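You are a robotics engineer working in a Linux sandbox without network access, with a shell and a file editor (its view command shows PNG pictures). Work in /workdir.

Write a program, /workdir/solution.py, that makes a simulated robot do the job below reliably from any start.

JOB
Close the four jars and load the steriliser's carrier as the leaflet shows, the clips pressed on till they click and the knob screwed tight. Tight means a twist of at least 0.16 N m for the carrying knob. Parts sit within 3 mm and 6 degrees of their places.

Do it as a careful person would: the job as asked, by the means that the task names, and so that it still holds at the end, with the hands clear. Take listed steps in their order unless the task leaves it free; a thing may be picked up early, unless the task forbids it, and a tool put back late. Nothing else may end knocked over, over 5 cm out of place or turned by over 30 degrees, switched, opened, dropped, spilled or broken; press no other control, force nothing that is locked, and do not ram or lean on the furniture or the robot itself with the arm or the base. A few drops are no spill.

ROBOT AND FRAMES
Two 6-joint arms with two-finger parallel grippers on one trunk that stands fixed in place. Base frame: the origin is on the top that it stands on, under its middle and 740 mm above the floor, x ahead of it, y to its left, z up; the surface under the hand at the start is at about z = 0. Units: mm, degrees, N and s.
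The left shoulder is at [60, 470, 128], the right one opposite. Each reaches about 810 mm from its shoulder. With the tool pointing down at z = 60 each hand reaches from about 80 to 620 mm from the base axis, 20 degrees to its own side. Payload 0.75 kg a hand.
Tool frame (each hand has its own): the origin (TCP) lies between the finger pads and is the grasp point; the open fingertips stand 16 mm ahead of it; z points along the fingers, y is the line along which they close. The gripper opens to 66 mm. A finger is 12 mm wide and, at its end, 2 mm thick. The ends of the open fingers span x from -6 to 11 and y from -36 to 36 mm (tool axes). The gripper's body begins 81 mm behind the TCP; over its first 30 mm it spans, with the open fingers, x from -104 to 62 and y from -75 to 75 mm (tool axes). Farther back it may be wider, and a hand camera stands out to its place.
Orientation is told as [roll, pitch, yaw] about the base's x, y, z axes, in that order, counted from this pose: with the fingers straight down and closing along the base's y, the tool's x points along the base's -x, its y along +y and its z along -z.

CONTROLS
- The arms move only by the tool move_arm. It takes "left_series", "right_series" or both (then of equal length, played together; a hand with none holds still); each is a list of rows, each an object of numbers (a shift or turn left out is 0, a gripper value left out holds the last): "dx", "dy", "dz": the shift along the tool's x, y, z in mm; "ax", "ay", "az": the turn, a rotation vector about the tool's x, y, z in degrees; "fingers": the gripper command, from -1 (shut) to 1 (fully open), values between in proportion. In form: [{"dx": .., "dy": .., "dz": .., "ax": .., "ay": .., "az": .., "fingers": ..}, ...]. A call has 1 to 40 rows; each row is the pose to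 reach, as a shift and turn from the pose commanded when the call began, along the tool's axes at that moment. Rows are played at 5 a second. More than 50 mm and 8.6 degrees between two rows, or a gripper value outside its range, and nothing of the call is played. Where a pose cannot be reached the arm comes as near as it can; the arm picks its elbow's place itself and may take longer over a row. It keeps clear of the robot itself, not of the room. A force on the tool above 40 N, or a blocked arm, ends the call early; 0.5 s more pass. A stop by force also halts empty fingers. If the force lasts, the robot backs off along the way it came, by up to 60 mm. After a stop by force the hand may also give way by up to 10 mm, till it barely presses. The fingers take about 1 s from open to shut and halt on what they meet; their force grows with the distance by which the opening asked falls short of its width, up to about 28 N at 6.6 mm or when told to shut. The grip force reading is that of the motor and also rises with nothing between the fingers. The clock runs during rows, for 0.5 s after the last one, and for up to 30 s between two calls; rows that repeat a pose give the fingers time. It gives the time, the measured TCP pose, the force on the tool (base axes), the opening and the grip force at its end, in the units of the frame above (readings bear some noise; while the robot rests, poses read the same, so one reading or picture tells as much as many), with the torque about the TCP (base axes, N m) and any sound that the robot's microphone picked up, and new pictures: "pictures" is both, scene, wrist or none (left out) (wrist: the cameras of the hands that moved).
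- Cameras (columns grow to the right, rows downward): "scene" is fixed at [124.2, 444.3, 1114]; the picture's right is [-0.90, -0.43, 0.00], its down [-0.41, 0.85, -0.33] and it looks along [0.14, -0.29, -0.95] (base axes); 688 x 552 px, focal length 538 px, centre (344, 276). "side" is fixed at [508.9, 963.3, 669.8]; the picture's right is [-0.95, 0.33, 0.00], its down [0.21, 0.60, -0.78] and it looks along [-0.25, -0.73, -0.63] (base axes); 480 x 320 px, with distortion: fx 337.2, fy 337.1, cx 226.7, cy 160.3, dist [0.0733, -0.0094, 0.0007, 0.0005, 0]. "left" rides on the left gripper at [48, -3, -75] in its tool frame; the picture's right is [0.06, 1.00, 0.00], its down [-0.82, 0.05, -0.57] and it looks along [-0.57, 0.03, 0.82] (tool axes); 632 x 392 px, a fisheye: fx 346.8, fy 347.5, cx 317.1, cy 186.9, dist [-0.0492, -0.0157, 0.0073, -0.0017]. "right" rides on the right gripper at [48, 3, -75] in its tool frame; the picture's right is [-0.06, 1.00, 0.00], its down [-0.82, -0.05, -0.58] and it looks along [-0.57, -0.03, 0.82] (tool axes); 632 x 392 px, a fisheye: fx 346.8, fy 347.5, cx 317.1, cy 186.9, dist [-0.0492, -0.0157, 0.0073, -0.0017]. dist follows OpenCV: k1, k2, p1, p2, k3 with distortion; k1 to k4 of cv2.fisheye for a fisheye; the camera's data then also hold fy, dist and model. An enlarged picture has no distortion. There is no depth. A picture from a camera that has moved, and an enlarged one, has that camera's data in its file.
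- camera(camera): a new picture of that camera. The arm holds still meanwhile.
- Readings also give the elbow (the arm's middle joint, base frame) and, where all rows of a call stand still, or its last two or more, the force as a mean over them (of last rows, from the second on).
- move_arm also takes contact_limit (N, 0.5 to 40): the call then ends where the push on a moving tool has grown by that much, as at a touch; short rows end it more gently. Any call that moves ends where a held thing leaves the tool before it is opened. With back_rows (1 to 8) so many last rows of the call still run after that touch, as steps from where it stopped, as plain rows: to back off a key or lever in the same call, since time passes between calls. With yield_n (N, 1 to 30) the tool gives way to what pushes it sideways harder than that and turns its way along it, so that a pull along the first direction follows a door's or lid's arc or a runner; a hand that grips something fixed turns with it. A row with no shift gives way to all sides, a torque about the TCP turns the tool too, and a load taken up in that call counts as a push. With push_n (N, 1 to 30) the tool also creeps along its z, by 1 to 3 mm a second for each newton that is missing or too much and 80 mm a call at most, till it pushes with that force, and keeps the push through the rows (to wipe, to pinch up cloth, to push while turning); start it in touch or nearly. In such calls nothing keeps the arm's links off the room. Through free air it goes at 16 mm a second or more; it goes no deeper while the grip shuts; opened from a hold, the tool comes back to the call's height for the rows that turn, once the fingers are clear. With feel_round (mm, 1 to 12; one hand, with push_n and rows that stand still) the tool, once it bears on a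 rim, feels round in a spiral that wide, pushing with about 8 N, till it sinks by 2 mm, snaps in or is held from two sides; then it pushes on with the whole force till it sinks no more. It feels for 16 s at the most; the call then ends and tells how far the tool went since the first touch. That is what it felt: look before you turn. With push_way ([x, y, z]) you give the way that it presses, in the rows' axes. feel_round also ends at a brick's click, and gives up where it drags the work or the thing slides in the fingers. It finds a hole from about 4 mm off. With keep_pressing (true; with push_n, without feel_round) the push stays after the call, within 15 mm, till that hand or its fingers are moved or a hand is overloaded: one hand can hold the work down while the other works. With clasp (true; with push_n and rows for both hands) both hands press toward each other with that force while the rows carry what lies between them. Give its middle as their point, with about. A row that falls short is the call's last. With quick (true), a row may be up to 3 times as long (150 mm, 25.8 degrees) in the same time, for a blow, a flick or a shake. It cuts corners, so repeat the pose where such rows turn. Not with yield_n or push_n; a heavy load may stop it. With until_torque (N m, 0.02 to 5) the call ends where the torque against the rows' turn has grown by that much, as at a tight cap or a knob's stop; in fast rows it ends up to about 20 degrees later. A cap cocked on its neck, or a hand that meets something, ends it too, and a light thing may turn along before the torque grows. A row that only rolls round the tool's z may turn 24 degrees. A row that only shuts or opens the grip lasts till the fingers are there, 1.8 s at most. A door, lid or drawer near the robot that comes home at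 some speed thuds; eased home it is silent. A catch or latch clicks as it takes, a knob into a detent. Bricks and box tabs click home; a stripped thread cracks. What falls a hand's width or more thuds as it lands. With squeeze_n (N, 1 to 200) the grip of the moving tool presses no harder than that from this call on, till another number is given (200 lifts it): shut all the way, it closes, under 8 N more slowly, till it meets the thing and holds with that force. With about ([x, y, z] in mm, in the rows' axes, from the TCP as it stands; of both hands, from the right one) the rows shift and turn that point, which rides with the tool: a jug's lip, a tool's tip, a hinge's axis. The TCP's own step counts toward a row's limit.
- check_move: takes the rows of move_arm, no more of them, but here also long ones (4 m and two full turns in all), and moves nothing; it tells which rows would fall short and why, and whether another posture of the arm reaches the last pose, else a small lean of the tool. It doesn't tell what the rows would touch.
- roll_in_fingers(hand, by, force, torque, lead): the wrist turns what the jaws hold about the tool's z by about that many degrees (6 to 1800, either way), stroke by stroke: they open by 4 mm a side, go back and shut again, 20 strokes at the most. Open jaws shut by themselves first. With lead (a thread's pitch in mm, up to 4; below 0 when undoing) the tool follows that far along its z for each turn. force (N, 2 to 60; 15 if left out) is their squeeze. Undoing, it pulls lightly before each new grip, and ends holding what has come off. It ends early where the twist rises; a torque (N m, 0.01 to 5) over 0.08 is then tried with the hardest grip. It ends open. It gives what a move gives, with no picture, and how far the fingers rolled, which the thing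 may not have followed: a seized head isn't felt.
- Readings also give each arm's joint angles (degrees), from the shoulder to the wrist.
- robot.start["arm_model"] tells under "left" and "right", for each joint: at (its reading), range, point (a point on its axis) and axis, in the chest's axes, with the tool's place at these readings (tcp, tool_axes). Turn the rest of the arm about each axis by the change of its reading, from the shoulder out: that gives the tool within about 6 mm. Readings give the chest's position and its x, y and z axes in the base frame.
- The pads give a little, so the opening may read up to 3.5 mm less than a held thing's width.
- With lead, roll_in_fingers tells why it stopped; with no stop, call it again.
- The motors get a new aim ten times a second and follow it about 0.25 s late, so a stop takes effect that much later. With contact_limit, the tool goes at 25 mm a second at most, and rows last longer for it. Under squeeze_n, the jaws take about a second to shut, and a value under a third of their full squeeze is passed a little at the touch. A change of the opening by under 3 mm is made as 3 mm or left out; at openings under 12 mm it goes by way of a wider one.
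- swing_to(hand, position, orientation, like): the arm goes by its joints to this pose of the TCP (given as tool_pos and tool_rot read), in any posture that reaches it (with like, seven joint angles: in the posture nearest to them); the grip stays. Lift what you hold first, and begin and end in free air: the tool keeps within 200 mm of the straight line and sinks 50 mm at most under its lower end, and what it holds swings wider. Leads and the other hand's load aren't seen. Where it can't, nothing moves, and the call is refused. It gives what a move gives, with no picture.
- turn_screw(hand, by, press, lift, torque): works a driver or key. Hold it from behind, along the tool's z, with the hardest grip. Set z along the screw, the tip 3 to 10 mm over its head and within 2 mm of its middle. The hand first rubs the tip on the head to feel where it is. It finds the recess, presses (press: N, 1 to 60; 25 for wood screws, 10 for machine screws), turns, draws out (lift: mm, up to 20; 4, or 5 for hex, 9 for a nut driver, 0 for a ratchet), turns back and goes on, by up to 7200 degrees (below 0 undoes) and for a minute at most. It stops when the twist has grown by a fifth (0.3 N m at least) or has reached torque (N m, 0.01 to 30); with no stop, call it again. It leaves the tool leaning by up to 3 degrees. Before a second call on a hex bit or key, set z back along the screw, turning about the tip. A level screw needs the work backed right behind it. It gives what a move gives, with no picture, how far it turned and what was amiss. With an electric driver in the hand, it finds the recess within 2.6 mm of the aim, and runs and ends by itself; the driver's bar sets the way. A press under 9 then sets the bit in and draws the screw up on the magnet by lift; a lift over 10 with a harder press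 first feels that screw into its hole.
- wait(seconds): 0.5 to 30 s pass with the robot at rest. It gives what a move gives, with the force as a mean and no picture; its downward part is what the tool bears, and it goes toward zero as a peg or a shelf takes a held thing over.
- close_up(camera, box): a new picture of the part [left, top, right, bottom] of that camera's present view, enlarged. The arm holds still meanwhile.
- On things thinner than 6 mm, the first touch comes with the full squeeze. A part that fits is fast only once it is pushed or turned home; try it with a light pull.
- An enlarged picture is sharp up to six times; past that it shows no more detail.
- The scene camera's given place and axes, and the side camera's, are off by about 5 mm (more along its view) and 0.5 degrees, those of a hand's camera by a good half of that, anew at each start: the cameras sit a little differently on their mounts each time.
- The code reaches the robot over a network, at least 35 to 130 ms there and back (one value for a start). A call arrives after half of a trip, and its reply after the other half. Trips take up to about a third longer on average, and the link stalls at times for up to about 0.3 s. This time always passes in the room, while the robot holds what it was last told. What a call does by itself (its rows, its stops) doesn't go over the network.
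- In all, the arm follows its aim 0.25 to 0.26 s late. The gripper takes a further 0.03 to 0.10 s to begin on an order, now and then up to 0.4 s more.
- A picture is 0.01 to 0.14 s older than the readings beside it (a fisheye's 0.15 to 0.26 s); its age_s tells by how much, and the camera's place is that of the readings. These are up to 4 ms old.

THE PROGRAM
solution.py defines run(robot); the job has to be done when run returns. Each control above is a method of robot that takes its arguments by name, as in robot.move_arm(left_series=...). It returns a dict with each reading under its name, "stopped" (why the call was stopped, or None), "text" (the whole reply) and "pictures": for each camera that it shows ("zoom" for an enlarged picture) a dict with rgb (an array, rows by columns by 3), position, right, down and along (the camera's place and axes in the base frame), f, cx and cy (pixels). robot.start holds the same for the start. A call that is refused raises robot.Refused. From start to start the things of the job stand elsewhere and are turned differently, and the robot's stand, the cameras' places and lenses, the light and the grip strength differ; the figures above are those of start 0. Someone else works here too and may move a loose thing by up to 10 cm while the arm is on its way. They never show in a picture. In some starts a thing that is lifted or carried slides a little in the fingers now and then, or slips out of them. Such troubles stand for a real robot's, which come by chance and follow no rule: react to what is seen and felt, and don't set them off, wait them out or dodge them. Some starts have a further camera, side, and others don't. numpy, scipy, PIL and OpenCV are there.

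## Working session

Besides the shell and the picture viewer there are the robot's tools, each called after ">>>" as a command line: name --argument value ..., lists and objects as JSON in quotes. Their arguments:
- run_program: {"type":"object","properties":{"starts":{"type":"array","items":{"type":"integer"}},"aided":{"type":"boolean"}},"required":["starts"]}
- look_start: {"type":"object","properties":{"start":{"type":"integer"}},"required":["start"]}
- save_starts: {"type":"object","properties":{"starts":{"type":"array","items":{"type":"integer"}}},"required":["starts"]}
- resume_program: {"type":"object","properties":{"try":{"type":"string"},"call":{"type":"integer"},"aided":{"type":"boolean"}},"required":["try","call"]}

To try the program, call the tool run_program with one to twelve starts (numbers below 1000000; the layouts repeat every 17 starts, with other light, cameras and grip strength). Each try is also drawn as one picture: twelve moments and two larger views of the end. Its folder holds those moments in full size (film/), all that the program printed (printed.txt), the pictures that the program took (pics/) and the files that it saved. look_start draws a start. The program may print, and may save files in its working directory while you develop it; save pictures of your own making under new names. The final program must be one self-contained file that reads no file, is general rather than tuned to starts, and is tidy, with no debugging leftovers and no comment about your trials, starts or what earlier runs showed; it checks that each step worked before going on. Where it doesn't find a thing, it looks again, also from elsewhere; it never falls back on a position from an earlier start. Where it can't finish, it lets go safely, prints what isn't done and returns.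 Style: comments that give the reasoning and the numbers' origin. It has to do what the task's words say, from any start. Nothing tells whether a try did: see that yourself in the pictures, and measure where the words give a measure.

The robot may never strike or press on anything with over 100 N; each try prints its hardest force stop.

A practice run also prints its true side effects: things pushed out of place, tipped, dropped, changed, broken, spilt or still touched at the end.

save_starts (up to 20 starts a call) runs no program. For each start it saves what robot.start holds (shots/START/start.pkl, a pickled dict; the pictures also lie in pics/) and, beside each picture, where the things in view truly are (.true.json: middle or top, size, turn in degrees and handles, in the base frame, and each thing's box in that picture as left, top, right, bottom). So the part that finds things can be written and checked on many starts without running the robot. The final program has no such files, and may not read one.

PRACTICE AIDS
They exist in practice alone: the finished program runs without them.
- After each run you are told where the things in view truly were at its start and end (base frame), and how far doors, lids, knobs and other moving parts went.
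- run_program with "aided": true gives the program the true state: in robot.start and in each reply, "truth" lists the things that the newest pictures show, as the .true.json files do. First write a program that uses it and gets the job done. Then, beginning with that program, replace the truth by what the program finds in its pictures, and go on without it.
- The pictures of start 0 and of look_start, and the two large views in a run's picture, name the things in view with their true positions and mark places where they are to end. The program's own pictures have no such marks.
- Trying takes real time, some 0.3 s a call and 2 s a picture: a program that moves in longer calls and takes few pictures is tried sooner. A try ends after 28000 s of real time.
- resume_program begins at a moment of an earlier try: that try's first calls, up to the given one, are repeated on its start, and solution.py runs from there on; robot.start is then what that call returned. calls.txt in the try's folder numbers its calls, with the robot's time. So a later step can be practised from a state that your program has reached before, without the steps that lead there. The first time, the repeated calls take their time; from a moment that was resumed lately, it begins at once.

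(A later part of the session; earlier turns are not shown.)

View /tmp/end064z.png

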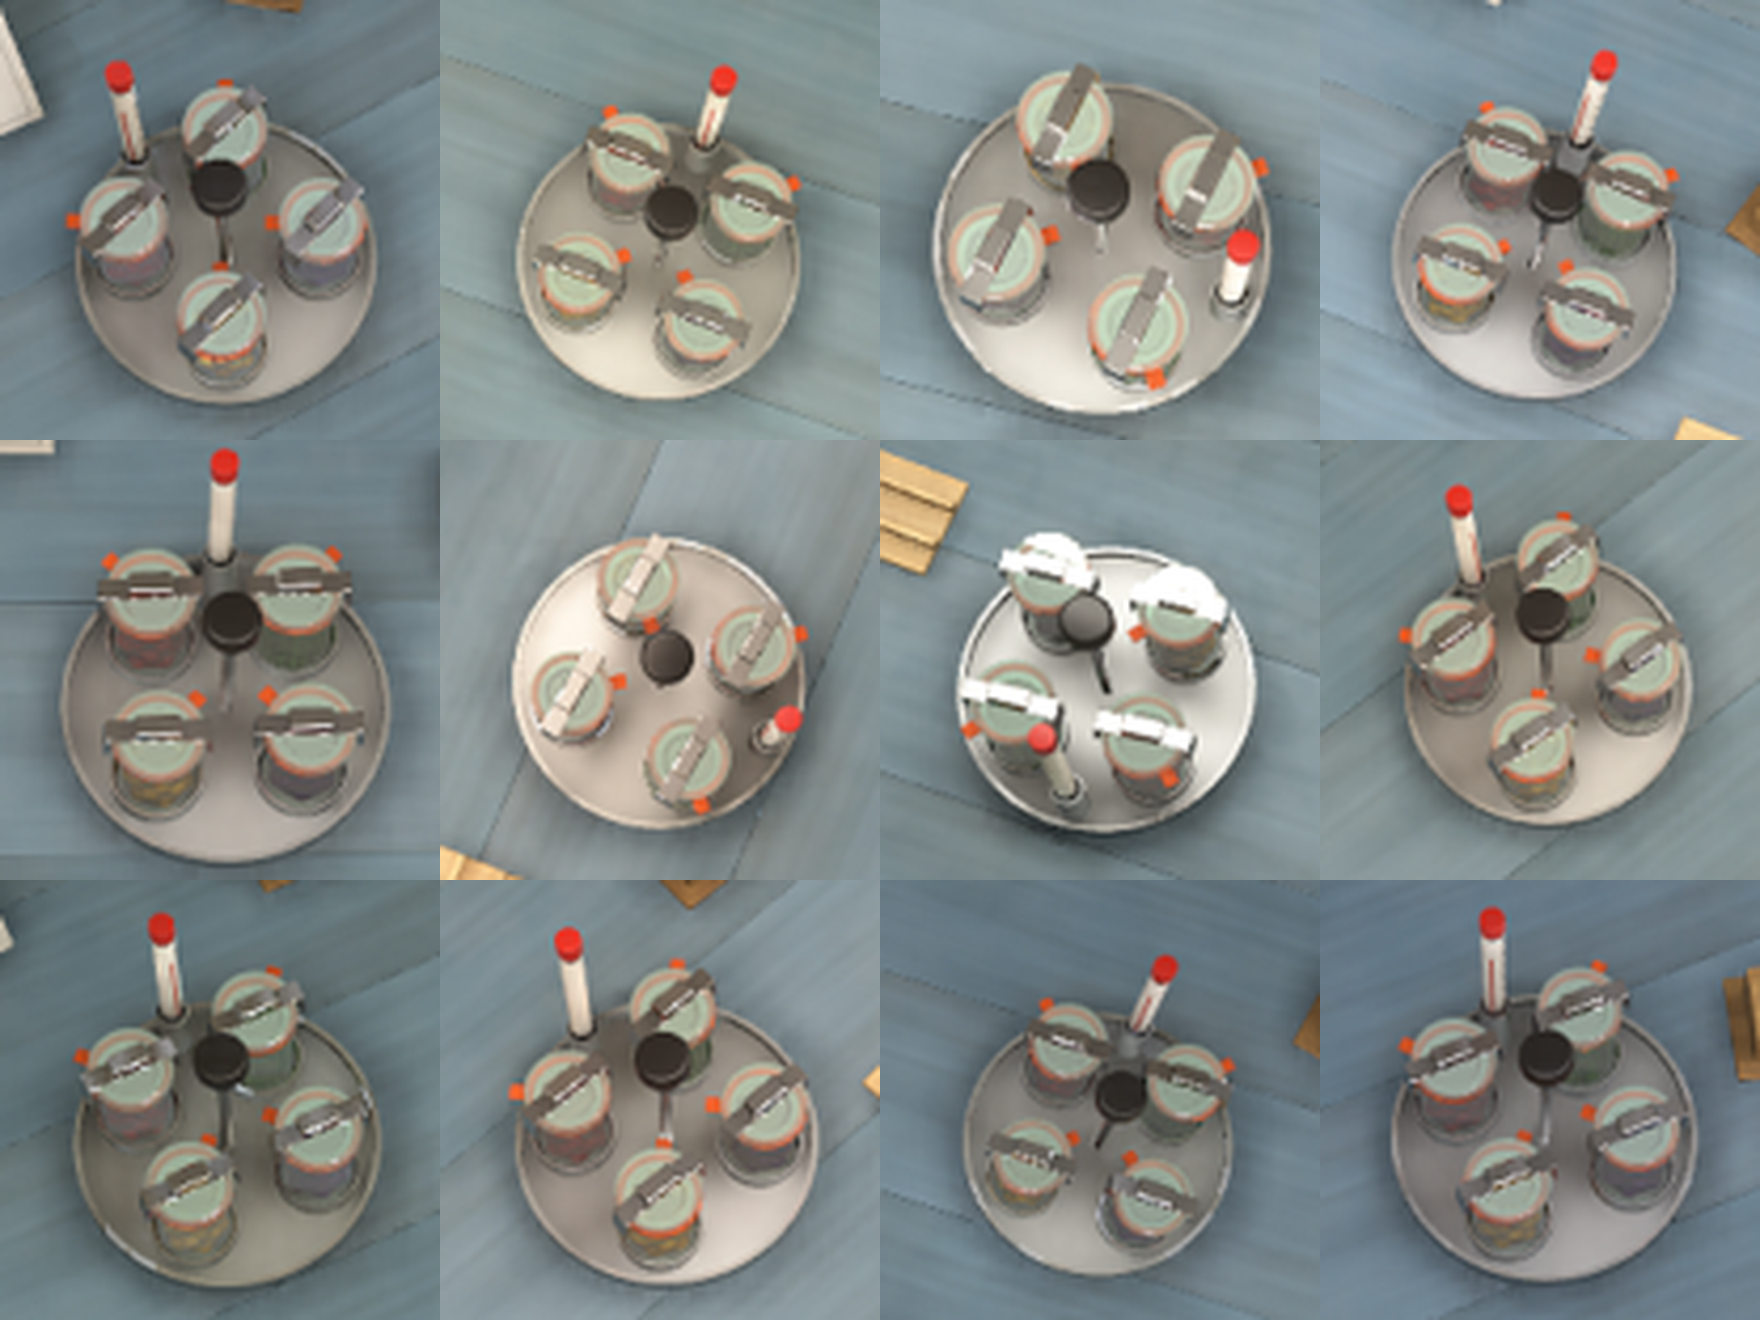

